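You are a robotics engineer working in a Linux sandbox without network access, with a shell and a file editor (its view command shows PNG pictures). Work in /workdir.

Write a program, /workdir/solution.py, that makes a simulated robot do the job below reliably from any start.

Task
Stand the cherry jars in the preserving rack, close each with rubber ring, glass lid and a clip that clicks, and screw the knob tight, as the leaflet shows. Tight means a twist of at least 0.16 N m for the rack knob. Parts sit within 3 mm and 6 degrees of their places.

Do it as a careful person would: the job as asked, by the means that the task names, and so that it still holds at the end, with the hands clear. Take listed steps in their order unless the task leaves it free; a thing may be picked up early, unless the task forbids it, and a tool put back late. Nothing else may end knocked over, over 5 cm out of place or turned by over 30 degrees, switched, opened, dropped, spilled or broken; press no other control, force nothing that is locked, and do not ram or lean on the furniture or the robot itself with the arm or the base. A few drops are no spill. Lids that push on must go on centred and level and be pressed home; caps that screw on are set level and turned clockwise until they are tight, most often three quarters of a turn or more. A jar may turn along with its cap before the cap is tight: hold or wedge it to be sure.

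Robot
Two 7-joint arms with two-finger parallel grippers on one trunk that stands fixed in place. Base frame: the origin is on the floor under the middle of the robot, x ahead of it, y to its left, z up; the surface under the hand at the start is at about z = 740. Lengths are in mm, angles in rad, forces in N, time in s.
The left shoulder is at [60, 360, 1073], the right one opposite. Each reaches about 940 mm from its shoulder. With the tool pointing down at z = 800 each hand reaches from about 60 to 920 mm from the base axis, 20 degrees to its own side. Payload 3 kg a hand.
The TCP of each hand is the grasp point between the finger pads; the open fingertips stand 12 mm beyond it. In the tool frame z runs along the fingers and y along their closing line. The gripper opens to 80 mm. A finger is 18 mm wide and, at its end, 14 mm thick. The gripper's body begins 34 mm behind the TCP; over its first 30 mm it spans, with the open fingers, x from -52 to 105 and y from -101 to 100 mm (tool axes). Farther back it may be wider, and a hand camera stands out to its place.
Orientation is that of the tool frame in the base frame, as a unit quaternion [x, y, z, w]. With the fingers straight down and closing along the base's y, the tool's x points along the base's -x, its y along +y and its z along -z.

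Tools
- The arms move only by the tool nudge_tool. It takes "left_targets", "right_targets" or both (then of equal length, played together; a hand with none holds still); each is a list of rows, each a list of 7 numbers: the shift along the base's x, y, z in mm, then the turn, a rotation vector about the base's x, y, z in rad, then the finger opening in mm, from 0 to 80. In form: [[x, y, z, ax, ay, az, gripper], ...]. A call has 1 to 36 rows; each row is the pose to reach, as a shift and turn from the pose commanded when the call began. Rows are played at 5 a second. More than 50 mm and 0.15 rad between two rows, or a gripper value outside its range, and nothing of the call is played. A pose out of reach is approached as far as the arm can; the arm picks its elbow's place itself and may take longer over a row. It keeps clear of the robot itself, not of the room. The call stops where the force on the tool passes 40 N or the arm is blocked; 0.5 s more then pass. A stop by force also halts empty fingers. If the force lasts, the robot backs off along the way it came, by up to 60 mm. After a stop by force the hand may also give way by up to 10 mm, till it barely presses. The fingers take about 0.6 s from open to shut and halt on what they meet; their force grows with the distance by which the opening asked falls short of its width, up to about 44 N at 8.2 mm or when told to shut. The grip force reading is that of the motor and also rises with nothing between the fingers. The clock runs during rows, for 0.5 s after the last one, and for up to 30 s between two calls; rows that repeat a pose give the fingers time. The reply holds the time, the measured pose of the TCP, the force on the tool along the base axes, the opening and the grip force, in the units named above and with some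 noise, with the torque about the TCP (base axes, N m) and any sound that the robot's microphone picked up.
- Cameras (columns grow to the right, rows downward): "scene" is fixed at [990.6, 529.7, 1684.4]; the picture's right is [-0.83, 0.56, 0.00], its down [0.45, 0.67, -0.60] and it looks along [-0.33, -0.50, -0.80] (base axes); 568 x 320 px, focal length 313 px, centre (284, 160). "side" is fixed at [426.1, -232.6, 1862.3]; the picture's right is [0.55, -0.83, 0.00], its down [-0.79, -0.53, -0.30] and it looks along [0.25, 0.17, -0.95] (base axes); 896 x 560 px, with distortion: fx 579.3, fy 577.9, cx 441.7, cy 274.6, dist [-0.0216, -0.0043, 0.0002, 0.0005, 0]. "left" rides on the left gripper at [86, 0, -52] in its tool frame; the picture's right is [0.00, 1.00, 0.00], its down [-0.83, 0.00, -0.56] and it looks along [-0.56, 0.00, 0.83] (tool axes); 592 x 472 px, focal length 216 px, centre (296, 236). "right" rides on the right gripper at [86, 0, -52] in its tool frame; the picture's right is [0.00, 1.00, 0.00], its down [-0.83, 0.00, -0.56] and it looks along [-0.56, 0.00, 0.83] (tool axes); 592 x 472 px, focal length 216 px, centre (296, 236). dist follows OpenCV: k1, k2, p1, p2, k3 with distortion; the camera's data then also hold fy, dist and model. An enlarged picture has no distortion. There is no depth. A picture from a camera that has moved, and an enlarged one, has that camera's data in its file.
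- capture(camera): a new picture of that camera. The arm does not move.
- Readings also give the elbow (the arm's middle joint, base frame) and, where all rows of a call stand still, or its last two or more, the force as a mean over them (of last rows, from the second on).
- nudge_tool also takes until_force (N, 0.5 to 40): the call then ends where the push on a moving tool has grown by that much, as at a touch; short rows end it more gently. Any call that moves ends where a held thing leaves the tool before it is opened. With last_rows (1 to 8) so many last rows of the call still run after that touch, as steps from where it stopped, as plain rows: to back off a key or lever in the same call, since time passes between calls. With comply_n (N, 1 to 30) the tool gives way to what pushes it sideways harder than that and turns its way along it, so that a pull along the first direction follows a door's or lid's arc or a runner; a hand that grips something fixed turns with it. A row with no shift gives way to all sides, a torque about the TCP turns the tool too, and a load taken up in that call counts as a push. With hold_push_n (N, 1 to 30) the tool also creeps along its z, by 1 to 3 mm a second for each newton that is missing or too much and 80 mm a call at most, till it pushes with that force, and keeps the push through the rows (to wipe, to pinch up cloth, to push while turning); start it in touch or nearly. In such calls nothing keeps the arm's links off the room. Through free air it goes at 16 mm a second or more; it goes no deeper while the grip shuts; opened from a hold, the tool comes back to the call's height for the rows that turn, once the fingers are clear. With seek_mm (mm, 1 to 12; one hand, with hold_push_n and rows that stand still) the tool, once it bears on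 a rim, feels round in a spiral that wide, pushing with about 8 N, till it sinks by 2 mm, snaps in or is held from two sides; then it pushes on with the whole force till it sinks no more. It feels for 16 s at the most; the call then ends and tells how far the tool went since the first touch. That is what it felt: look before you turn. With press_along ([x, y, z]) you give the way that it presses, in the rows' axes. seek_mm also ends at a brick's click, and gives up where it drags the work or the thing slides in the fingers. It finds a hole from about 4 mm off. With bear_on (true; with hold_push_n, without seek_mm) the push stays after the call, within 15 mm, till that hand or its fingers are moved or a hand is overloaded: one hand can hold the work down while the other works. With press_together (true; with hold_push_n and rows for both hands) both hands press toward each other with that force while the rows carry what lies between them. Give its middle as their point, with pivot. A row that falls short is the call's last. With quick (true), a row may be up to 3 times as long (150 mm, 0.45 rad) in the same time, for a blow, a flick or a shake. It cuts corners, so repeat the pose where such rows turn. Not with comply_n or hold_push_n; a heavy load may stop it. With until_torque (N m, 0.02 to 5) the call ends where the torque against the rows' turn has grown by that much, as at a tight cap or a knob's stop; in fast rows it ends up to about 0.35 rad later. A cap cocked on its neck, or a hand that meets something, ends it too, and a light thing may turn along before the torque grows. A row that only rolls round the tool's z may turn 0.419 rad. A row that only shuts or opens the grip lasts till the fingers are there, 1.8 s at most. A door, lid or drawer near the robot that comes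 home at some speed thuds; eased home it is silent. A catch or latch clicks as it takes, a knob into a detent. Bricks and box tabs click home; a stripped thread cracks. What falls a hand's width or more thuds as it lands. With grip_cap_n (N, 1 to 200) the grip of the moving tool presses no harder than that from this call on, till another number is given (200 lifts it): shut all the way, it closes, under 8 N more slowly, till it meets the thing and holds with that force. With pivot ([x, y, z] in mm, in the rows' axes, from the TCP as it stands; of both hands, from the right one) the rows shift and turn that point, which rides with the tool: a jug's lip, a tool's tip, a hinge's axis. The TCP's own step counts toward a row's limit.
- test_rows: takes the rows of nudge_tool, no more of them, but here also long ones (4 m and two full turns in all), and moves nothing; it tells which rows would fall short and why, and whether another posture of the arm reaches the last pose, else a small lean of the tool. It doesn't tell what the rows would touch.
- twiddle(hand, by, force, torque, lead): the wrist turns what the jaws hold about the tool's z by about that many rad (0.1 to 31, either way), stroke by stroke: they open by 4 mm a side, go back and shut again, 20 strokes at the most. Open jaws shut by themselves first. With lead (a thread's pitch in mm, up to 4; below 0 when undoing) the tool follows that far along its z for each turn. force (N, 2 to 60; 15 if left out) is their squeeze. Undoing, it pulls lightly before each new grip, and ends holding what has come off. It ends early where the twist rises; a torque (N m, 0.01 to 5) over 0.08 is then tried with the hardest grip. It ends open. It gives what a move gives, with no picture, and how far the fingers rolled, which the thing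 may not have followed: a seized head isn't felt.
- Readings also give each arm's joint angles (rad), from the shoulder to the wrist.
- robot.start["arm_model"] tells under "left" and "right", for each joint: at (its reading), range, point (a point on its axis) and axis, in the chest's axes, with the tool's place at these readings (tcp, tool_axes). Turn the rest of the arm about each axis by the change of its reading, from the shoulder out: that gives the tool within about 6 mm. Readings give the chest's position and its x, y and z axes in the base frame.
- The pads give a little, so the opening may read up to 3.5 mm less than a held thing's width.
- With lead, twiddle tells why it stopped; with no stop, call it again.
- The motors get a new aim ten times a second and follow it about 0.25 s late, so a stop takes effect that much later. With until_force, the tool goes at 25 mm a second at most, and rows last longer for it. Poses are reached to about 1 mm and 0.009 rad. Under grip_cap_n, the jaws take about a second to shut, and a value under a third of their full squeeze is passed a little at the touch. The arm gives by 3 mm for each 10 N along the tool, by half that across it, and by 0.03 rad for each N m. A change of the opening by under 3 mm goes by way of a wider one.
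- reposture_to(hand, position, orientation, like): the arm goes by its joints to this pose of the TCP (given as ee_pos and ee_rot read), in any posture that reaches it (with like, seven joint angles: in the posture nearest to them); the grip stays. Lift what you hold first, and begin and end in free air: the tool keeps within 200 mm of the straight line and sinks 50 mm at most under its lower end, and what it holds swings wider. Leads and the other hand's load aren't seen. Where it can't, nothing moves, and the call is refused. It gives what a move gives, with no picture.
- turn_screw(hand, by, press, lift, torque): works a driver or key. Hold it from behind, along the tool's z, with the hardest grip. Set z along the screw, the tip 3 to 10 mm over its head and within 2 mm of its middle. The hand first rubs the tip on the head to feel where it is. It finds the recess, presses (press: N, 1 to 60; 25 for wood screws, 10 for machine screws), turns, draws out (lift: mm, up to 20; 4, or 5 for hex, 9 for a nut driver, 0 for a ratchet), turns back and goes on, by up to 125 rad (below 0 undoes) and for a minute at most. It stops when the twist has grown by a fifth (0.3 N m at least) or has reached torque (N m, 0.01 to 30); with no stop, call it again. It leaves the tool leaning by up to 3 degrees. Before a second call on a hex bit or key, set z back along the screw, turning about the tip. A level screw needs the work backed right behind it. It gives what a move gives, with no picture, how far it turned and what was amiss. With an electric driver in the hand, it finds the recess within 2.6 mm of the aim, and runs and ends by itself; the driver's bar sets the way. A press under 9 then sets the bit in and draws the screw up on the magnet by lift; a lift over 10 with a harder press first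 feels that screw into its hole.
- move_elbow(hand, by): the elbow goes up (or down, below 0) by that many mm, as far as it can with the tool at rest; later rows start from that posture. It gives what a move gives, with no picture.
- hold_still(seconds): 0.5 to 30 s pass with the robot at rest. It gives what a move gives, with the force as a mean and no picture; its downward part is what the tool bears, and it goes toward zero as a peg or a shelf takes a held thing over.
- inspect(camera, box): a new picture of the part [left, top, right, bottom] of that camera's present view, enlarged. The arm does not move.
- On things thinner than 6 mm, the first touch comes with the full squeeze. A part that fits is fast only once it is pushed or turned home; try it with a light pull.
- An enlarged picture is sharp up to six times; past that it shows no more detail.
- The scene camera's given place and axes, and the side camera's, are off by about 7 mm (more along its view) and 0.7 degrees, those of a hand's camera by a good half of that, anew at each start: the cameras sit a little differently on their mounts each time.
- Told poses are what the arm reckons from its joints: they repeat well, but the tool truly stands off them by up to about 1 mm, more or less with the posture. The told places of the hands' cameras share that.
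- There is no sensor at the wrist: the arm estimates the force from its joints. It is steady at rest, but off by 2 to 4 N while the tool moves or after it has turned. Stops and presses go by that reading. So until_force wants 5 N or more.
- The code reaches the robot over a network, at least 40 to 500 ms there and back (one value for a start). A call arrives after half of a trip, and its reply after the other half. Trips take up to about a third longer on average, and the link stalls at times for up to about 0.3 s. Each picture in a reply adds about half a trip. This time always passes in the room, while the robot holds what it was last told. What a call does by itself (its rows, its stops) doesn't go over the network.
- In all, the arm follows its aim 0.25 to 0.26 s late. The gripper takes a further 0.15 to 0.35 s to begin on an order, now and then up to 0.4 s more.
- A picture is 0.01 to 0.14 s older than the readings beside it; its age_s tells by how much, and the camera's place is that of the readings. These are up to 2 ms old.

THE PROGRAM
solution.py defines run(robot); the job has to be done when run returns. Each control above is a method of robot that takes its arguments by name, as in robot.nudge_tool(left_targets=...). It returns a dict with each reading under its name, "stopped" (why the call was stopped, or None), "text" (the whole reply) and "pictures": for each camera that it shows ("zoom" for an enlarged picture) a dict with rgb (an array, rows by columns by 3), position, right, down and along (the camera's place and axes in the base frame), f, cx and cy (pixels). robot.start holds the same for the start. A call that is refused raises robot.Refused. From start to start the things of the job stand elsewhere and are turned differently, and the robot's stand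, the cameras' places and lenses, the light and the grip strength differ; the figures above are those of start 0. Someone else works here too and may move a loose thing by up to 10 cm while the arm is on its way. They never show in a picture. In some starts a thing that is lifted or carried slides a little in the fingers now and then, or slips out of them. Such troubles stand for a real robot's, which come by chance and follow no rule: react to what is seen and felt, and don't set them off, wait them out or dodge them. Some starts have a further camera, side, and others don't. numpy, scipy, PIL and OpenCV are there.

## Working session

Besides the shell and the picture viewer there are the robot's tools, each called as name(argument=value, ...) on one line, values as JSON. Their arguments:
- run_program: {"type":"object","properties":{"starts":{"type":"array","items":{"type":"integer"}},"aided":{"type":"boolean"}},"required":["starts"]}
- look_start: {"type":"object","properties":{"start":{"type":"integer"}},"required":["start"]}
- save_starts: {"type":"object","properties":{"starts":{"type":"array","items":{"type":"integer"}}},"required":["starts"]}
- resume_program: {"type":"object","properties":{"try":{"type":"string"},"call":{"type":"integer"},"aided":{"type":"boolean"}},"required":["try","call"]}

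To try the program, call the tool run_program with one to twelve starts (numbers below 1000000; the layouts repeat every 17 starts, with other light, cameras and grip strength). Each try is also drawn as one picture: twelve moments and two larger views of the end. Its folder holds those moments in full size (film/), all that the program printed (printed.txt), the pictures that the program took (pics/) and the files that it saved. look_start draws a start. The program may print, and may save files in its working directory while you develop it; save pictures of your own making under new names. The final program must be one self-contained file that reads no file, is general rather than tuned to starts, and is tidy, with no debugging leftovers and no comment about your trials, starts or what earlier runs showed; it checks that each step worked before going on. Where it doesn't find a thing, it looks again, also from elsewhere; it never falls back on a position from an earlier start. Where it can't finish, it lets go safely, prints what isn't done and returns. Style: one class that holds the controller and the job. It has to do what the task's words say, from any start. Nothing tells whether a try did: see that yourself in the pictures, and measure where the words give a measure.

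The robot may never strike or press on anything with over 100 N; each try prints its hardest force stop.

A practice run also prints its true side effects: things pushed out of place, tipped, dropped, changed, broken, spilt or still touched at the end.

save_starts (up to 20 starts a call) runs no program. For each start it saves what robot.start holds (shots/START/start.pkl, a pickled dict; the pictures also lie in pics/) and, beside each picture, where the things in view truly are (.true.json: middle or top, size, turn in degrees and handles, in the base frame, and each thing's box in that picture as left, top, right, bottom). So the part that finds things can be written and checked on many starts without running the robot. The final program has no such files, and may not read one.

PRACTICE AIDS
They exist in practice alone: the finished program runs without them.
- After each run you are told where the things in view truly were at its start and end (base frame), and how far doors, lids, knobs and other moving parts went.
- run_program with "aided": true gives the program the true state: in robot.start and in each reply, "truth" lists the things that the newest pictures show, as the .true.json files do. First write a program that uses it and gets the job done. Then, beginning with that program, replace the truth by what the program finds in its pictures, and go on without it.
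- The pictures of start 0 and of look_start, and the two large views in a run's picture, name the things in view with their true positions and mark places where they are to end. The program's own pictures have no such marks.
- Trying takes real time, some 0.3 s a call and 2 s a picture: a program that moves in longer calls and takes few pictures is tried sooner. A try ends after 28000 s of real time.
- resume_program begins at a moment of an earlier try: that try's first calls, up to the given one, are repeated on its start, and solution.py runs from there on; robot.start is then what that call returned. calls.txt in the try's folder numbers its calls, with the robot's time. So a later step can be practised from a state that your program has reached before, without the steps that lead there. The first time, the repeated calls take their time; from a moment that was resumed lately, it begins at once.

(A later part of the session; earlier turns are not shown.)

run_program(starts=[45,47,48,49,50,51,52,55,57,59,60,63])

```text
start 45: the program ran to its end; ended at 1123 s after 432 calls; force stops 0; side effects: none; picture: runs/014_start45/film.png
truly, at the start (base frame, mm): preserving rack middle [658.0, -8.0, 813.0], turned 12.0 degrees; small cherry jar middle [718.0, 360.0, 780.0], turned 38.0 degrees; rubber jar ring middle [453.0, -228.0, 757.0], turned -5.0 degrees; glass jar lid middle [579.0, -508.0, 746.0], turned -76.0 degrees; small cherry jar middle [685.0, 257.0, 780.0], turned 103.0 degrees; rubber jar ring middle [459.0, -302.0, 757.0], turned 15.0 degrees; glass jar lid middle [715.0, -457.0, 746.0], turned 127.0 degrees; small cherry jar middle [547.0, 215.0, 780.0], turned 22.0 degrees; rubber jar ring middle [465.0, -377.0,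 757.0], turned 10.0 degrees; glass jar lid middle [637.0, -190.0, 746.0], turned -6.0 degrees; small cherry jar middle [893.0, 121.0, 780.0], turned -13.0 degrees; rubber jar ring middle [471.0, -453.0, 757.0], turned -10.0 degrees; glass jar lid middle [572.0, -281.0, 746.0], turned 143.0 degrees; spring clip middle [500.0, 284.0, 761.0], turned 4.0 degrees; spring clip middle [456.0, 146.0, 761.0], turned 64.0 degrees; spring clip middle [439.0, -68.0, 761.0], turned -25.0 degrees
truly, at the end (base frame, mm): preserving rack middle [658.0, -8.0, 813.0], turned 12.0 degrees; small cherry jar middle [713.0, -44.0, 784.0], turned 30.0 degrees; rubber jar ring middle [628.0, -64.0, 817.0], turned -21.0 degrees; glass jar lid middle [624.0, -63.0, 825.0], turned -44.0 degrees; small cherry jar middle [693.0, 46.0, 784.0], turned 35.0 degrees; rubber jar ring middle [601.0, 25.0, 817.0], turned -129.0 degrees; glass jar lid middle [693.0, 47.0, 825.0], turned 149.0 degrees; small cherry jar middle [623.0, -63.0, 784.0], turned 53.0 degrees; rubber jar ring middle [697.0, 50.0, 817.0], turned 44.0 degrees; glass jar lid middle [604.0, 28.0, 825.0], turned -45.0 degrees; small cherry jar middle [604.0, 27.0, 784.0], turned 49.0 degrees; rubber jar ring middle [709.0, -42.0, 817.0], turned 155.0 degrees; glass jar lid middle [712.0, -43.0, 825.0], turned 145.0 degrees; spring clip middle [604.0, 27.0, 826.0], turned 102.0 degrees; spring clip middle [693.0, 46.0, 826.0], turned 102.0 degrees; spring clip middle [623.0, -63.0, 826.0], turned 102.0 degrees
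setback 198 the ring does not go onto its seat

start 47: the program ran to its end; ended at 1035 s after 384 calls; force stops 0; side effects: none; picture: runs/014_start47/film.png
truly, at the start (base frame, mm): preserving rack middle [673.0, -14.0, 813.0], turned -92.0 degrees; small cherry jar middle [749.0, 201.0, 780.0], turned -64.0 degrees; rubber jar ring middle [547.0, -203.0, 757.0], turned -16.0 degrees; glass jar lid middle [660.0, -275.0, 746.0], turned 63.0 degrees; small cherry jar middle [701.0, 321.0, 780.0], turned 150.0 degrees; rubber jar ring middle [539.0, -276.0, 757.0], turned 4.0 degrees; glass jar lid middle [751.0, -218.0, 746.0], turned -66.0 degrees; small cherry jar middle [653.0, 151.0, 780.0], turned -53.0 degrees; rubber jar ring middle [532.0, -351.0, 757.0], turned -1.0 degrees; glass jar lid middle [649.0, -166.0, 746.0], turned -91.0 degrees; small cherry jar middle [543.0, 189.0, 780.0], turned 91.0 degrees; rubber jar ring middle [524.0, -427.0, 757.0], turned -21.0 degrees; glass jar lid middle [787.0, -399.0, 746.0], turned 14.0 degrees; spring clip middle [584.0, 318.0, 761.0], turned 14.0 degrees; spring clip middle [500.0, 114.0, 761.0], turned 46.0 degrees; spring clip middle [501.0, 39.0, 761.0], turned 170.0 degrees
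truly, at the end (base frame, mm): preserving rack middle [673.0, -15.0, 813.0], turned -92.0 degrees; small cherry jar middle [717.0, -62.0, 784.0], turned -136.0 degrees; rubber jar ring middle [630.0, -62.0, 817.0], turned -36.0 degrees; glass jar lid middle [721.0, 29.0, 825.0], turned 51.0 degrees; small cherry jar middle [721.0, 29.0, 784.0], turned 157.0 degrees; rubber jar ring middle [721.0, -60.0, 817.0], turned 32.0 degrees; glass jar lid middle [717.0, -62.0, 825.0], turned -81.0 degrees; small cherry jar middle [629.0, 33.0, 784.0], turned -39.0 degrees; rubber jar ring middle [725.0, 31.0, 817.0], turned 28.0 degrees; glass jar lid middle [626.0, -59.0, 825.0], turned -153.0 degrees; small cherry jar middle [626.0, -59.0, 784.0], turned 68.0 degrees; rubber jar ring middle [625.0, 36.0, 817.0], turned 142.0 degrees; glass jar lid middle [628.0, 34.0, 825.0], turned 12.0 degrees; spring clip middle [717.0, -62.0, 826.0], turned 88.0 degrees; spring clip middle [629.0, 33.0, 826.0], turned 88.0 degrees; spring clip middle [626.0, -59.0, 826.0], turned 88.0 degrees

start 48: the program ran to its end; ended at 1033 s after 394 calls; force stops 0; side effects: none; picture: runs/014_start48/film.png
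truly, at the start (base frame, mm): preserving rack middle [534.0, 23.0, 813.0], turned 15.0 degrees; small cherry jar middle [349.0, 170.0, 780.0], turned -74.0 degrees; rubber jar ring middle [371.0, -232.0, 757.0], turned -9.0 degrees; glass jar lid middle [650.0, -162.0, 746.0], turned -55.0 degrees; small cherry jar middle [650.0, 208.0, 780.0], turned -101.0 degrees; rubber jar ring middle [372.0, -305.0, 757.0], turned 11.0 degrees; glass jar lid middle [495.0, -194.0, 746.0], turned 87.0 degrees; small cherry jar middle [340.0, 75.0, 780.0], turned 68.0 degrees; rubber jar ring middle [374.0, -380.0, 757.0], turned 6.0 degrees; glass jar lid middle [607.0, -282.0, 746.0], turned 180.0 degrees; small cherry jar middle [471.0, 340.0, 780.0], turned -164.0 degrees; rubber jar ring middle [375.0, -457.0, 757.0], turned -14.0 degrees; glass jar lid middle [473.0, -388.0, 746.0], turned -113.0 degrees; spring clip middle [446.0, 181.0, 761.0], turned -159.0 degrees; spring clip middle [472.0, 252.0, 761.0], turned -54.0 degrees; spring clip middle [339.0, 474.0, 761.0], turned 120.0 degrees
truly, at the end (base frame, mm): preserving rack middle [533.0, 23.0, 813.0], turned 15.0 degrees; small cherry jar middle [501.0, -33.0, 784.0], turned -1.0 degrees; rubber jar ring middle [482.0, 53.0, 817.0], turned -17.0 degrees; glass jar lid middle [591.0, -11.0, 825.0], turned -58.0 degrees; small cherry jar middle [590.0, -10.0, 784.0], turned -165.0 degrees; rubber jar ring middle [504.0, -28.0, 817.0], turned 49.0 degrees; glass jar lid middle [478.0, 56.0, 825.0], turned 53.0 degrees; small cherry jar middle [478.0, 56.0, 784.0], turned 44.0 degrees; rubber jar ring middle [570.0, 82.0, 817.0], turned 46.0 degrees; glass jar lid middle [566.0, 79.0, 825.0], turned 176.0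 degrees; small cherry jar middle [567.0, 79.0, 784.0], turned 91.0 degrees; rubber jar ring middle [586.0, -9.0, 817.0], turned 159.0 degrees; glass jar lid middle [501.0, -32.0, 825.0], turned -118.0 degrees; spring clip middle [501.0, -33.0, 826.0], turned -74.0 degrees; spring clip middle [478.0, 56.0, 826.0], turned -74.0 degrees; spring clip middle [590.0, -10.0, 826.0], turned 106.0 degrees

start 49: the program ran to its end; ended at 973 s after 375 calls; force stops 0; side effects: none; picture: runs/014_start49/film.png
truly, at the start (base frame, mm): preserving rack middle [495.0, 69.0, 813.0], turned -82.0 degrees; small cherry jar middle [614.0, 337.0, 780.0], turned 97.0 degrees; rubber jar ring middle [377.0, -125.0, 757.0], turned -9.0 degrees; glass jar lid middle [632.0, -153.0, 746.0], turned 15.0 degrees; small cherry jar middle [715.0, 289.0, 780.0], turned 98.0 degrees; rubber jar ring middle [379.0, -198.0, 757.0], turned 11.0 degrees; glass jar lid middle [523.0, -361.0, 746.0], turned 30.0 degrees; small cherry jar middle [445.0, 257.0, 780.0], turned -120.0 degrees; rubber jar ring middle [380.0, -274.0, 757.0], turned 6.0 degrees; glass jar lid middle [684.0, 21.0, 746.0], turned -110.0 degrees; small cherry jar middle [668.0, 179.0, 780.0], turned -159.0 degrees; rubber jar ring middle [382.0, -350.0, 757.0], turned -14.0 degrees; glass jar lid middle [513.0, -135.0, 746.0], turned -136.0 degrees; spring clip middle [381.0, 451.0, 761.0], turned 97.0 degrees; spring clip middle [424.0, 349.0, 761.0], turned 91.0 degrees; spring clip middle [341.0, 252.0, 761.0], turned 128.0 degrees
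truly, at the end (base frame, mm): preserving rack middle [495.0, 68.0, 813.0], turned -82.0 degrees; small cherry jar middle [546.0, 29.0, 784.0], turned 105.0 degrees; rubber jar ring middle [550.0, 27.0, 817.0], turned -25.0 degrees; glass jar lid middle [533.0, 119.0, 825.0], turned 3.0 degrees; small cherry jar middle [533.0, 120.0, 784.0], turned 7.0 degrees; rubber jar ring middle [536.0, 122.0, 817.0], turned 41.0 degrees; glass jar lid middle [546.0, 29.0, 825.0], turned 36.0 degrees; small cherry jar middle [443.0, 108.0, 784.0], turned -92.0 degrees; rubber jar ring middle [460.0, 17.0, 817.0], turned 36.0 degrees; glass jar lid middle [442.0, 109.0, 825.0], turned -131.0 degrees; small cherry jar middle [456.0, 16.0, 784.0], turned -132.0 degrees; rubber jar ring middle [447.0, 106.0, 817.0], turned -27.0 degrees; glass jar lid middle [456.0, 16.0, 825.0], turned -159.0 degrees; spring clip middle [533.0, 120.0, 826.0], turned 98.0 degrees; spring clip middle [546.0, 29.0, 826.0], turned 98.0 degrees; spring clip middle [443.0, 108.0, 826.0], turned 98.0 degrees

start 50: the program ran to its end; ended at 1504 s after 570 calls; force stops 0; side effects: none; picture: runs/014_start50/film.png
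truly, at the start (base frame, mm): preserving rack middle [668.0, -50.0, 813.0], turned -90.0 degrees; small cherry jar middle [699.0, 162.0, 780.0], turned -128.0 degrees; rubber jar ring middle [557.0, -283.0, 757.0], turned -15.0 degrees; glass jar lid middle [697.0, -232.0, 746.0], turned -50.0 degrees; small cherry jar middle [830.0, 38.0, 780.0], turned -64.0 degrees; rubber jar ring middle [551.0, -356.0, 757.0], turned 5.0 degrees; glass jar lid middle [823.0, -153.0, 746.0], turned -146.0 degrees; small cherry jar middle [658.0, 352.0, 780.0], turned -155.0 degrees; rubber jar ring middle [545.0, -431.0, 757.0], turned 0.0 degrees; glass jar lid middle [722.0, -333.0, 746.0], turned -177.0 degrees; small cherry jar middle [516.0, 53.0, 780.0], turned -21.0 degrees; rubber jar ring middle [538.0, -507.0, 757.0], turned -20.0 degrees; glass jar lid middle [665.0, -523.0, 746.0], turned 2.0 degrees; spring clip middle [569.0, 208.0, 761.0], turned 61.0 degrees; spring clip middle [792.0, 154.0, 761.0], turned 162.0 degrees; spring clip middle [880.0, 177.0, 761.0], turned 58.0 degrees
truly, at the end (base frame, mm): preserving rack middle [668.0, -50.0, 813.0], turned -90.0 degrees; small cherry jar middle [623.0, -4.0, 784.0], turned -108.0 degrees; rubber jar ring middle [620.0, -2.0, 817.0], turned 153.0 degrees; glass jar lid middle [623.0, -96.0, 825.0], turned -80.0 degrees; small cherry jar middle [623.0, -96.0, 784.0], turned -34.0 degrees; rubber jar ring middle [718.0, -1.0, 817.0], turned 34.0 degrees; glass jar lid middle [623.0, -3.0, 825.0], turned -166.0 degrees; small cherry jar middle [715.0, -4.0, 784.0], turned 116.0 degrees; rubber jar ring middle [627.0, -93.0, 817.0], turned 32.0 degrees; glass jar lid middle [715.0, -3.0, 825.0], turned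 -166.0 degrees; small cherry jar middle [714.0, -95.0, 784.0], turned -60.0 degrees; rubber jar ring middle [711.0, -92.0, 817.0], turned 144.0 degrees; glass jar lid middle [714.0, -95.0, 825.0], turned 9.0 degrees; spring clip middle [714.0, -95.0, 826.0], turned 90.0 degrees; spring clip middle [623.0, -4.0, 826.0], turned 90.0 degrees; spring clip middle [824.0, 234.0, 746.0], turned 69.0 degrees
setback 351 the left hand did not get to its goal: stopped in row 3 (left hand): the held thing left the tool; the command
setback 371 the clip is not where it was seen
setback 385 no clip is where a hand can take it
setback 398 no clip is where a hand can take it
setback 411 no clip is where a hand can take it
setback 429 the clip is not where it was seen
setback 448 the clip is not where it was seen
setback 465 the clip is not where it was seen
setback 479 no clip is where a hand can take it
setback 492 no clip is where a hand can take it
setback 505 no clip is where a hand can take it
setback 521 the clip is not where it was seen
setback 535 no clip is where a hand can take it
setback 548 no clip is where a hand can take it
setback 565 the clip is not where it was seen
Not done:
1 x clip, 1 x knob
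the clip is not where it was seen

start 51: the program ran to its end; ended at 1435 s after 587 calls; force stops 0; side effects: none; picture: runs/014_start51/film.png
truly, at the start (base frame, mm): preserving rack middle [697.0, 10.0, 813.0], turned -91.0 degrees; small cherry jar middle [534.0, 75.0, 780.0], turned -2.0 degrees; rubber jar ring middle [554.0, -222.0, 757.0], turned -13.0 degrees; glass jar lid middle [883.0, -150.0, 746.0], turned -10.0 degrees; small cherry jar middle [774.0, 397.0, 780.0], turned 148.0 degrees; rubber jar ring middle [550.0, -296.0, 757.0], turned 7.0 degrees; glass jar lid middle [666.0, -482.0, 746.0], turned -80.0 degrees; small cherry jar middle [627.0, 491.0, 780.0], turned 169.0 degrees; rubber jar ring middle [545.0, -371.0, 757.0], turned 2.0 degrees; glass jar lid middle [846.0, -319.0, 746.0], turned 149.0 degrees; small cherry jar middle [817.0, 266.0, 780.0], turned 169.0 degrees; rubber jar ring middle [541.0, -447.0, 757.0], turned -18.0 degrees; glass jar lid middle [688.0, -305.0, 746.0], turned -59.0 degrees; spring clip middle [529.0, -57.0, 761.0], turned 132.0 degrees; spring clip middle [713.0, 189.0, 761.0], turned -170.0 degrees; spring clip middle [841.0, 158.0, 761.0], turned -120.0 degrees
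truly, at the end (base frame, mm): preserving rack middle [697.0, 10.0, 813.0], turned -91.0 degrees; small cherry jar middle [650.0, -35.0, 784.0], turned 27.0 degrees; rubber jar ring middle [747.0, 52.0, 817.0], turned -32.0 degrees; glass jar lid middle [743.0, 54.0, 825.0], turned -35.0 degrees; small cherry jar middle [742.0, -37.0, 784.0], turned 66.0 degrees; rubber jar ring middle [745.0, -36.0, 817.0], turned 33.0 degrees; glass jar lid middle [742.0, -38.0, 825.0], turned -72.0 degrees; small cherry jar middle [744.0, 54.0, 784.0], turned 154.0 degrees; rubber jar ring middle [656.0, 60.0, 817.0], turned 29.0 degrees; glass jar lid middle [650.0, -34.0, 825.0], turned 148.0 degrees; small cherry jar middle [653.0, 57.0, 784.0], turned 177.0 degrees; rubber jar ring middle [646.0, -32.0, 817.0], turned 142.0 degrees; glass jar lid middle [652.0, 58.0, 825.0], turned -70.0 degrees; spring clip middle [653.0, 57.0, 826.0], turned 89.0 degrees; spring clip middle [742.0, -37.0, 826.0], turned -92.0 degrees; spring clip middle [650.0, -35.0, 826.0], turned -92.0 degrees
setback 154 the ring does not go onto its seat
setback 247 the ring does not go onto its seat

start 52: the program ran to its end; ended at 1377 s after 465 calls; force stops 0; side effects: none; picture: runs/014_start52/film.png
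truly, at the start (base frame, mm): preserving rack middle [804.0, -71.0, 813.0], turned -67.0 degrees; small cherry jar middle [908.0, 297.0, 780.0], turned 97.0 degrees; rubber jar ring middle [565.0, -188.0, 757.0], turned -11.0 degrees; glass jar lid middle [897.0, -365.0, 746.0], turned 165.0 degrees; small cherry jar middle [644.0, 128.0, 780.0], turned -180.0 degrees; rubber jar ring middle [563.0, -261.0, 757.0], turned 9.0 degrees; glass jar lid middle [873.0, -271.0, 746.0], turned 49.0 degrees; small cherry jar middle [695.0, 306.0, 780.0], turned 77.0 degrees; rubber jar ring middle [562.0, -337.0, 757.0], turned 4.0 degrees; glass jar lid middle [622.0, 9.0, 746.0], turned -12.0 degrees; small cherry jar middle [592.0, 226.0, 780.0], turned -130.0 degrees; rubber jar ring middle [560.0, -413.0, 757.0], turned -16.0 degrees; glass jar lid middle [727.0, -301.0, 746.0], turned -67.0 degrees; spring clip middle [512.0, 287.0, 761.0], turned 127.0 degrees; spring clip middle [853.0, 201.0, 761.0], turned -74.0 degrees; spring clip middle [612.0, 395.0, 761.0], turned 83.0 degrees
truly, at the end (base frame, mm): preserving rack middle [746.0, -112.0, 813.0], turned -67.0 degrees; small cherry jar middle [722.0, -172.0, 784.0], turned 58.0 degrees; rubber jar ring middle [691.0, -89.0, 817.0], turned -10.0 degrees; glass jar lid middle [687.0, -89.0, 825.0], turned 179.0 degrees; small cherry jar middle [808.0, -136.0, 784.0], turned 133.0 degrees; rubber jar ring middle [806.0, -141.0, 817.0], turned -123.0 degrees; glass jar lid middle [722.0, -173.0, 825.0], turned 71.0 degrees; small cherry jar middle [687.0, -88.0, 784.0], turned 99.0 degrees; rubber jar ring middle [768.0, -55.0, 817.0], turned -126.0 degrees; glass jar lid middle [770.0, -51.0, 825.0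], turned 19.0 degrees; small cherry jar middle [770.0, -51.0, 784.0], turned 131.0 degrees; rubber jar ring middle [726.0, -174.0, 817.0], turned -12.0 degrees; glass jar lid middle [808.0, -137.0, 825.0], turned -14.0 degrees; spring clip middle [808.0, -136.0, 826.0], turned 114.0 degrees; spring clip middle [722.0, -172.0, 826.0], turned -66.0 degrees; spring clip middle [687.0, -88.0, 826.0], turned 113.0 degrees
setback 289 the right hand did not get clear: stopped in row 7 (right hand): the held thing left the tool; the commanded p

start 55: the program ran to its end; ended at 1118 s after 376 calls; force stops 0; side effects: none; picture: runs/014_start55/film.png
truly, at the start (base frame, mm): preserving rack middle [594.0, -78.0, 813.0], turned -95.0 degrees; small cherry jar middle [796.0, 169.0, 780.0], turned 73.0 degrees; rubber jar ring middle [508.0, -284.0, 757.0], turned -10.0 degrees; glass jar lid middle [750.0, -323.0, 746.0], turned -137.0 degrees; small cherry jar middle [647.0, 98.0, 780.0], turned 11.0 degrees; rubber jar ring middle [508.0, -357.0, 757.0], turned 10.0 degrees; glass jar lid middle [782.0, -195.0, 746.0], turned -3.0 degrees; small cherry jar middle [431.0, -14.0, 780.0], turned -114.0 degrees; rubber jar ring middle [508.0, -433.0, 757.0], turned 5.0 degrees; glass jar lid middle [653.0, -248.0, 746.0], turned -76.0 degrees; small cherry jar middle [503.0, 129.0, 780.0], turned -57.0 degrees; rubber jar ring middle [508.0, -509.0, 757.0], turned -15.0 degrees; glass jar lid middle [659.0, -497.0, 746.0], turned -145.0 degrees; spring clip middle [686.0, 245.0, 761.0], turned -5.0 degrees; spring clip middle [572.0, 232.0, 761.0], turned -134.0 degrees; spring clip middle [458.0, 279.0, 761.0], turned 92.0 degrees
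truly, at the end (base frame, mm): preserving rack middle [594.0, -78.0, 813.0], turned -95.0 degrees; small cherry jar middle [643.0, -36.0, 784.0], turned 79.0 degrees; rubber jar ring middle [542.0, -118.0, 817.0], turned 141.0 degrees; glass jar lid middle [553.0, -28.0, 825.0], turned -142.0 degrees; small cherry jar middle [545.0, -120.0, 784.0], turned 46.0 degrees; rubber jar ring middle [639.0, -125.0, 817.0], turned 22.0 degrees; glass jar lid middle [635.0, -127.0, 825.0], turned -17.0 degrees; small cherry jar middle [553.0, -28.0, 784.0], turned -69.0 degrees; rubber jar ring middle [558.0, -26.0, 817.0], turned 26.0 degrees; glass jar lid middle [545.0, -120.0, 825.0], turned -131.0 degrees; small cherry jar middle [636.0, -127.0, 784.0], turned -122.0 degrees; rubber jar ring middle [640.0, -33.0, 817.0], turned 139.0 degrees; glass jar lid middle [643.0, -37.0, 825.0], turned -140.0 degrees; spring clip middle [545.0, -120.0, 826.0], turned 86.0 degrees; spring clip middle [553.0, -28.0, 826.0], turned -94.0 degrees; spring clip middle [636.0, -127.0, 826.0], turned 86.0 degrees
setback 284 the left hand did not get to its goal: stopped in row 11 (left hand): the held thing left the tool; the comman

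start 57: the program ran to its end; ended at 1054 s after 404 calls; force stops 0; side effects: none; picture: runs/014_start57/film.png
truly, at the start (base frame, mm): preserving rack middle [695.0, -104.0, 813.0], turned -90.0 degrees; small cherry jar middle [468.0, -97.0, 780.0], turned -72.0 degrees; rubber jar ring middle [498.0, -231.0, 757.0], turned -20.0 degrees; glass jar lid middle [653.0, -414.0, 746.0], turned -53.0 degrees; small cherry jar middle [566.0, 157.0, 780.0], turned 158.0 degrees; rubber jar ring middle [486.0, -303.0, 757.0], turned 0.0 degrees; glass jar lid middle [695.0, -575.0, 746.0], turned 148.0 degrees; small cherry jar middle [726.0, 157.0, 780.0], turned -111.0 degrees; rubber jar ring middle [473.0, -377.0, 757.0], turned -5.0 degrees; glass jar lid middle [771.0, -264.0, 746.0], turned -150.0 degrees; small cherry jar middle [620.0, 66.0, 780.0], turned 24.0 degrees; rubber jar ring middle [460.0, -453.0, 757.0], turned -25.0 degrees; glass jar lid middle [470.0, -604.0, 746.0], turned -83.0 degrees; spring clip middle [444.0, 107.0, 761.0], turned 115.0 degrees; spring clip middle [629.0, 256.0, 761.0], turned -78.0 degrees; spring clip middle [552.0, 239.0, 761.0], turned 146.0 degrees
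truly, at the end (base frame, mm): preserving rack middle [694.0, -104.0, 813.0], turned -90.0 degrees; small cherry jar middle [740.0, -150.0, 784.0], turned -102.0 degrees; rubber jar ring middle [653.0, -61.0, 817.0], turned -27.0 degrees; glass jar lid middle [649.0, -150.0, 825.0], turned -83.0 degrees; small cherry jar middle [741.0, -59.0, 784.0], turned 170.0 degrees; rubber jar ring middle [653.0, -148.0, 817.0], turned 29.0 degrees; glass jar lid middle [741.0, -60.0, 825.0], turned 168.0 degrees; small cherry jar middle [648.0, -151.0, 784.0], turned -92.0 degrees; rubber jar ring middle [744.0, -148.0, 817.0], turned 31.0 degrees; glass jar lid middle [649.0, -58.0, 825.0], turned -119.0 degrees; small cherry jar middle [649.0, -58.0, 784.0], turned 56.0 degrees; rubber jar ring middle [737.0, -56.0, 817.0], turned 150.0 degrees; glass jar lid middle [740.0, -150.0, 825.0], turned -42.0 degrees; spring clip middle [741.0, -59.0, 826.0], turned 90.0 degrees; spring clip middle [649.0, -58.0, 826.0], turned -89.0 degrees; spring clip middle [648.0, -151.0, 826.0], turned 90.0 degrees
setback 192 the right hand did not get clear: stopped in row 7 (right hand): the held thing left the tool; the commanded p
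setback 216 the right hand did not get clear: stopped in row 7 (right hand): the held thing left the tool; the commanded p

start 59: the program ran to its end; ended at 1092 s after 418 calls; force stops 0; side effects: none; picture: runs/014_start59/film.png
truly, at the start (base frame, mm): preserving rack middle [554.0, -172.0, 813.0], turned -88.0 degrees; small cherry jar middle [735.0, 75.0, 780.0], turned -122.0 degrees; rubber jar ring middle [458.0, -351.0, 757.0], turned -15.0 degrees; glass jar lid middle [685.0, -444.0, 746.0], turned -54.0 degrees; small cherry jar middle [747.0, -24.0, 780.0], turned 65.0 degrees; rubber jar ring middle [453.0, -424.0, 757.0], turned 5.0 degrees; glass jar lid middle [767.0, -564.0, 746.0], turned 23.0 degrees; small cherry jar middle [717.0, -122.0, 780.0], turned 88.0 degrees; rubber jar ring middle [447.0, -499.0, 757.0], turned 0.0 degrees; glass jar lid middle [423.0, 8.0, 746.0], turned -45.0 degrees; small cherry jar middle [627.0, 12.0, 780.0], turned 7.0 degrees; rubber jar ring middle [441.0, -576.0, 757.0], turned -20.0 degrees; glass jar lid middle [554.0, -416.0, 746.0], turned 77.0 degrees; spring clip middle [388.0, 227.0, 761.0], turned 65.0 degrees; spring clip middle [541.0, 35.0, 761.0], turned 52.0 degrees; spring clip middle [454.0, 124.0, 761.0], turned 107.0 degrees
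truly, at the end (base frame, mm): preserving rack middle [554.0, -172.0, 813.0], turned -88.0 degrees; small cherry jar middle [598.0, -124.0, 784.0], turned -111.0 degrees; rubber jar ring middle [506.0, -217.0, 817.0], turned 147.0 degrees; glass jar lid middle [600.0, -217.0, 825.0], turned -44.0 degrees; small cherry jar middle [507.0, -128.0, 784.0], turned 16.0 degrees; rubber jar ring middle [602.0, -122.0, 817.0], turned 30.0 degrees; glass jar lid middle [509.0, -219.0, 825.0], turned 44.0 degrees; small cherry jar middle [601.0, -217.0, 784.0], turned 59.0 degrees; rubber jar ring middle [510.0, -125.0, 817.0], turned 32.0 degrees; glass jar lid middle [506.0, -128.0, 825.0], turned -96.0 degrees; small cherry jar middle [510.0, -220.0, 784.0], turned 48.0 degrees; rubber jar ring middle [597.0, -214.0, 817.0], turned 144.0 degrees; glass jar lid middle [598.0, -124.0, 825.0], turned 87.0 degrees; spring clip middle [507.0, -128.0, 826.0], turned 91.0 degrees; spring clip middle [510.0, -220.0, 826.0], turned 91.0 degrees; spring clip middle [601.0, -217.0, 826.0], turned 91.0 degrees
setback 123 the jar does not go onto its seat

start 60: the program ran to its end; ended at 1147 s after 460 calls; force stops 0; side effects: none; picture: runs/014_start60/film.png
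truly, at the start (base frame, mm): preserving rack middle [681.0, -92.0, 813.0], turned -91.0 degrees; small cherry jar middle [617.0, 272.0, 780.0], turned 27.0 degrees; rubber jar ring middle [568.0, -278.0, 757.0], turned -6.0 degrees; glass jar lid middle [832.0, -407.0, 746.0], turned 95.0 degrees; small cherry jar middle [700.0, 145.0, 780.0], turned -169.0 degrees; rubber jar ring middle [572.0, -351.0, 757.0], turned 14.0 degrees; glass jar lid middle [834.0, -180.0, 746.0], turned 90.0 degrees; small cherry jar middle [872.0, 133.0, 780.0], turned -56.0 degrees; rubber jar ring middle [577.0, -426.0, 757.0], turned 9.0 degrees; glass jar lid middle [729.0, -296.0, 746.0], turned -80.0 degrees; small cherry jar middle [518.0, -151.0, 780.0], turned 132.0 degrees; rubber jar ring middle [582.0, -503.0, 757.0], turned -11.0 degrees; glass jar lid middle [816.0, -571.0, 746.0], turned -160.0 degrees; spring clip middle [683.0, 64.0, 761.0], turned 17.0 degrees; spring clip middle [517.0, 135.0, 761.0], turned -114.0 degrees; spring clip middle [522.0, 301.0, 761.0], turned -178.0 degrees
truly, at the end (base frame, mm): preserving rack middle [681.0, -92.0, 813.0], turned -91.0 degrees; small cherry jar middle [729.0, -47.0, 784.0], turned -55.0 degrees; rubber jar ring middle [725.0, -44.0, 817.0], turned 146.0 degrees; glass jar lid middle [728.0, -47.0, 825.0], turned 96.0 degrees; small cherry jar middle [637.0, -46.0, 784.0], turned -140.0 degrees; rubber jar ring middle [641.0, -44.0, 817.0], turned 35.0 degrees; glass jar lid middle [866.0, -112.0, 746.0], turned 95.0 degrees; small cherry jar middle [635.0, -137.0, 784.0], turned -37.0 degrees; rubber jar ring middle [640.0, -135.0, 817.0], turned 31.0 degrees; glass jar lid middle [726.0, -138.0, 825.0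], turned -90.0 degrees; small cherry jar middle [727.0, -138.0, 784.0], turned 110.0 degrees; rubber jar ring middle [723.0, -135.0, 817.0], turned 143.0 degrees; glass jar lid middle [636.0, -136.0, 825.0], turned -140.0 degrees; spring clip middle [683.0, 64.0, 761.0], turned 17.0 degrees; spring clip middle [517.0, 135.0, 761.0], turned -114.0 degrees; spring clip middle [522.0, 301.0, 761.0], turned -178.0 degrees
setback 29 the lid is not where it was seen
setback 281 no lid is where a hand can take it
setback 295 no lid is where a hand can take it
setback 308 no lid is where a hand can take it
setback 321 no lid is where a hand can take it
setback 334 no lid is where a hand can take it
setback 349 no lid is where a hand can take it
setback 363 no lid is where a hand can take it
setback 376 no lid is where a hand can take it
setback 389 no lid is where a hand can take it
setback 402 no lid is where a hand can take it
setback 415 no lid is where a hand can take it
setback 429 no lid is where a hand can take it
setback 442 no lid is where a hand can take it
setback 455 no lid is where a hand can take it
Not done:
1 x lid, 4 x clip, 1 x knob
no lid is where a hand can take it

start 63: the program ran to its end; ended at 957 s after 369 calls; force stops 0; side effects: none; picture: runs/014_start63/film.png
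truly, at the start (base frame, mm): preserving rack middle [621.0, 39.0, 813.0], turned -89.0 degrees; small cherry jar middle [779.0, 153.0, 780.0], turned -7.0 degrees; rubber jar ring middle [472.0, -173.0, 757.0], turned -7.0 degrees; glass jar lid middle [709.0, -128.0, 746.0], turned 9.0 degrees; small cherry jar middle [680.0, 343.0, 780.0], turned 110.0 degrees; rubber jar ring middle [476.0, -246.0, 757.0], turned 13.0 degrees; glass jar lid middle [733.0, -238.0, 746.0], turned 4.0 degrees; small cherry jar middle [456.0, 132.0, 780.0], turned 165.0 degrees; rubber jar ring middle [480.0, -322.0, 757.0], turned 8.0 degrees; glass jar lid middle [581.0, -128.0, 746.0], turned -110.0 degrees; small cherry jar middle [661.0, 217.0, 780.0], turned -88.0 degrees; rubber jar ring middle [484.0, -398.0, 757.0], turned -12.0 degrees; glass jar lid middle [675.0, -314.0, 746.0], turned 90.0 degrees; spring clip middle [526.0, 530.0, 761.0], turned 134.0 degrees; spring clip middle [594.0, 205.0, 761.0], turned -58.0 degrees; spring clip middle [474.0, 291.0, 761.0], turned 126.0 degrees
truly, at the end (base frame, mm): preserving rack middle [621.0, 38.0, 813.0], turned -89.0 degrees; small cherry jar middle [668.0, -7.0, 784.0], turned -6.0 degrees; rubber jar ring middle [579.0, 81.0, 817.0], turned -33.0 degrees; glass jar lid middle [666.0, -6.0, 825.0], turned 28.0 degrees; small cherry jar middle [666.0, 85.0, 784.0], turned -9.0 degrees; rubber jar ring middle [579.0, -5.0, 817.0], turned 34.0 degrees; glass jar lid middle [666.0, 86.0, 825.0], turned -31.0 degrees; small cherry jar middle [575.0, 83.0, 784.0], turned -165.0 degrees; rubber jar ring middle [670.0, 88.0, 817.0], turned 32.0 degrees; glass jar lid middle [575.0, 83.0, 825.0], turned -160.0 degrees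; small cherry jar middle [576.0, -8.0, 784.0], turned -127.0 degrees; rubber jar ring middle [663.0, -3.0, 817.0], turned 144.0 degrees; glass jar lid middle [576.0, -7.0, 825.0], turned 89.0 degrees; spring clip middle [668.0, -7.0, 826.0], turned 90.0 degrees; spring clip middle [576.0, -8.0, 826.0], turned -91.0 degrees; spring clip middle [575.0, 83.0, 826.0], turned 90.0 degrees
setback 184 the lid is not where it was seen
```

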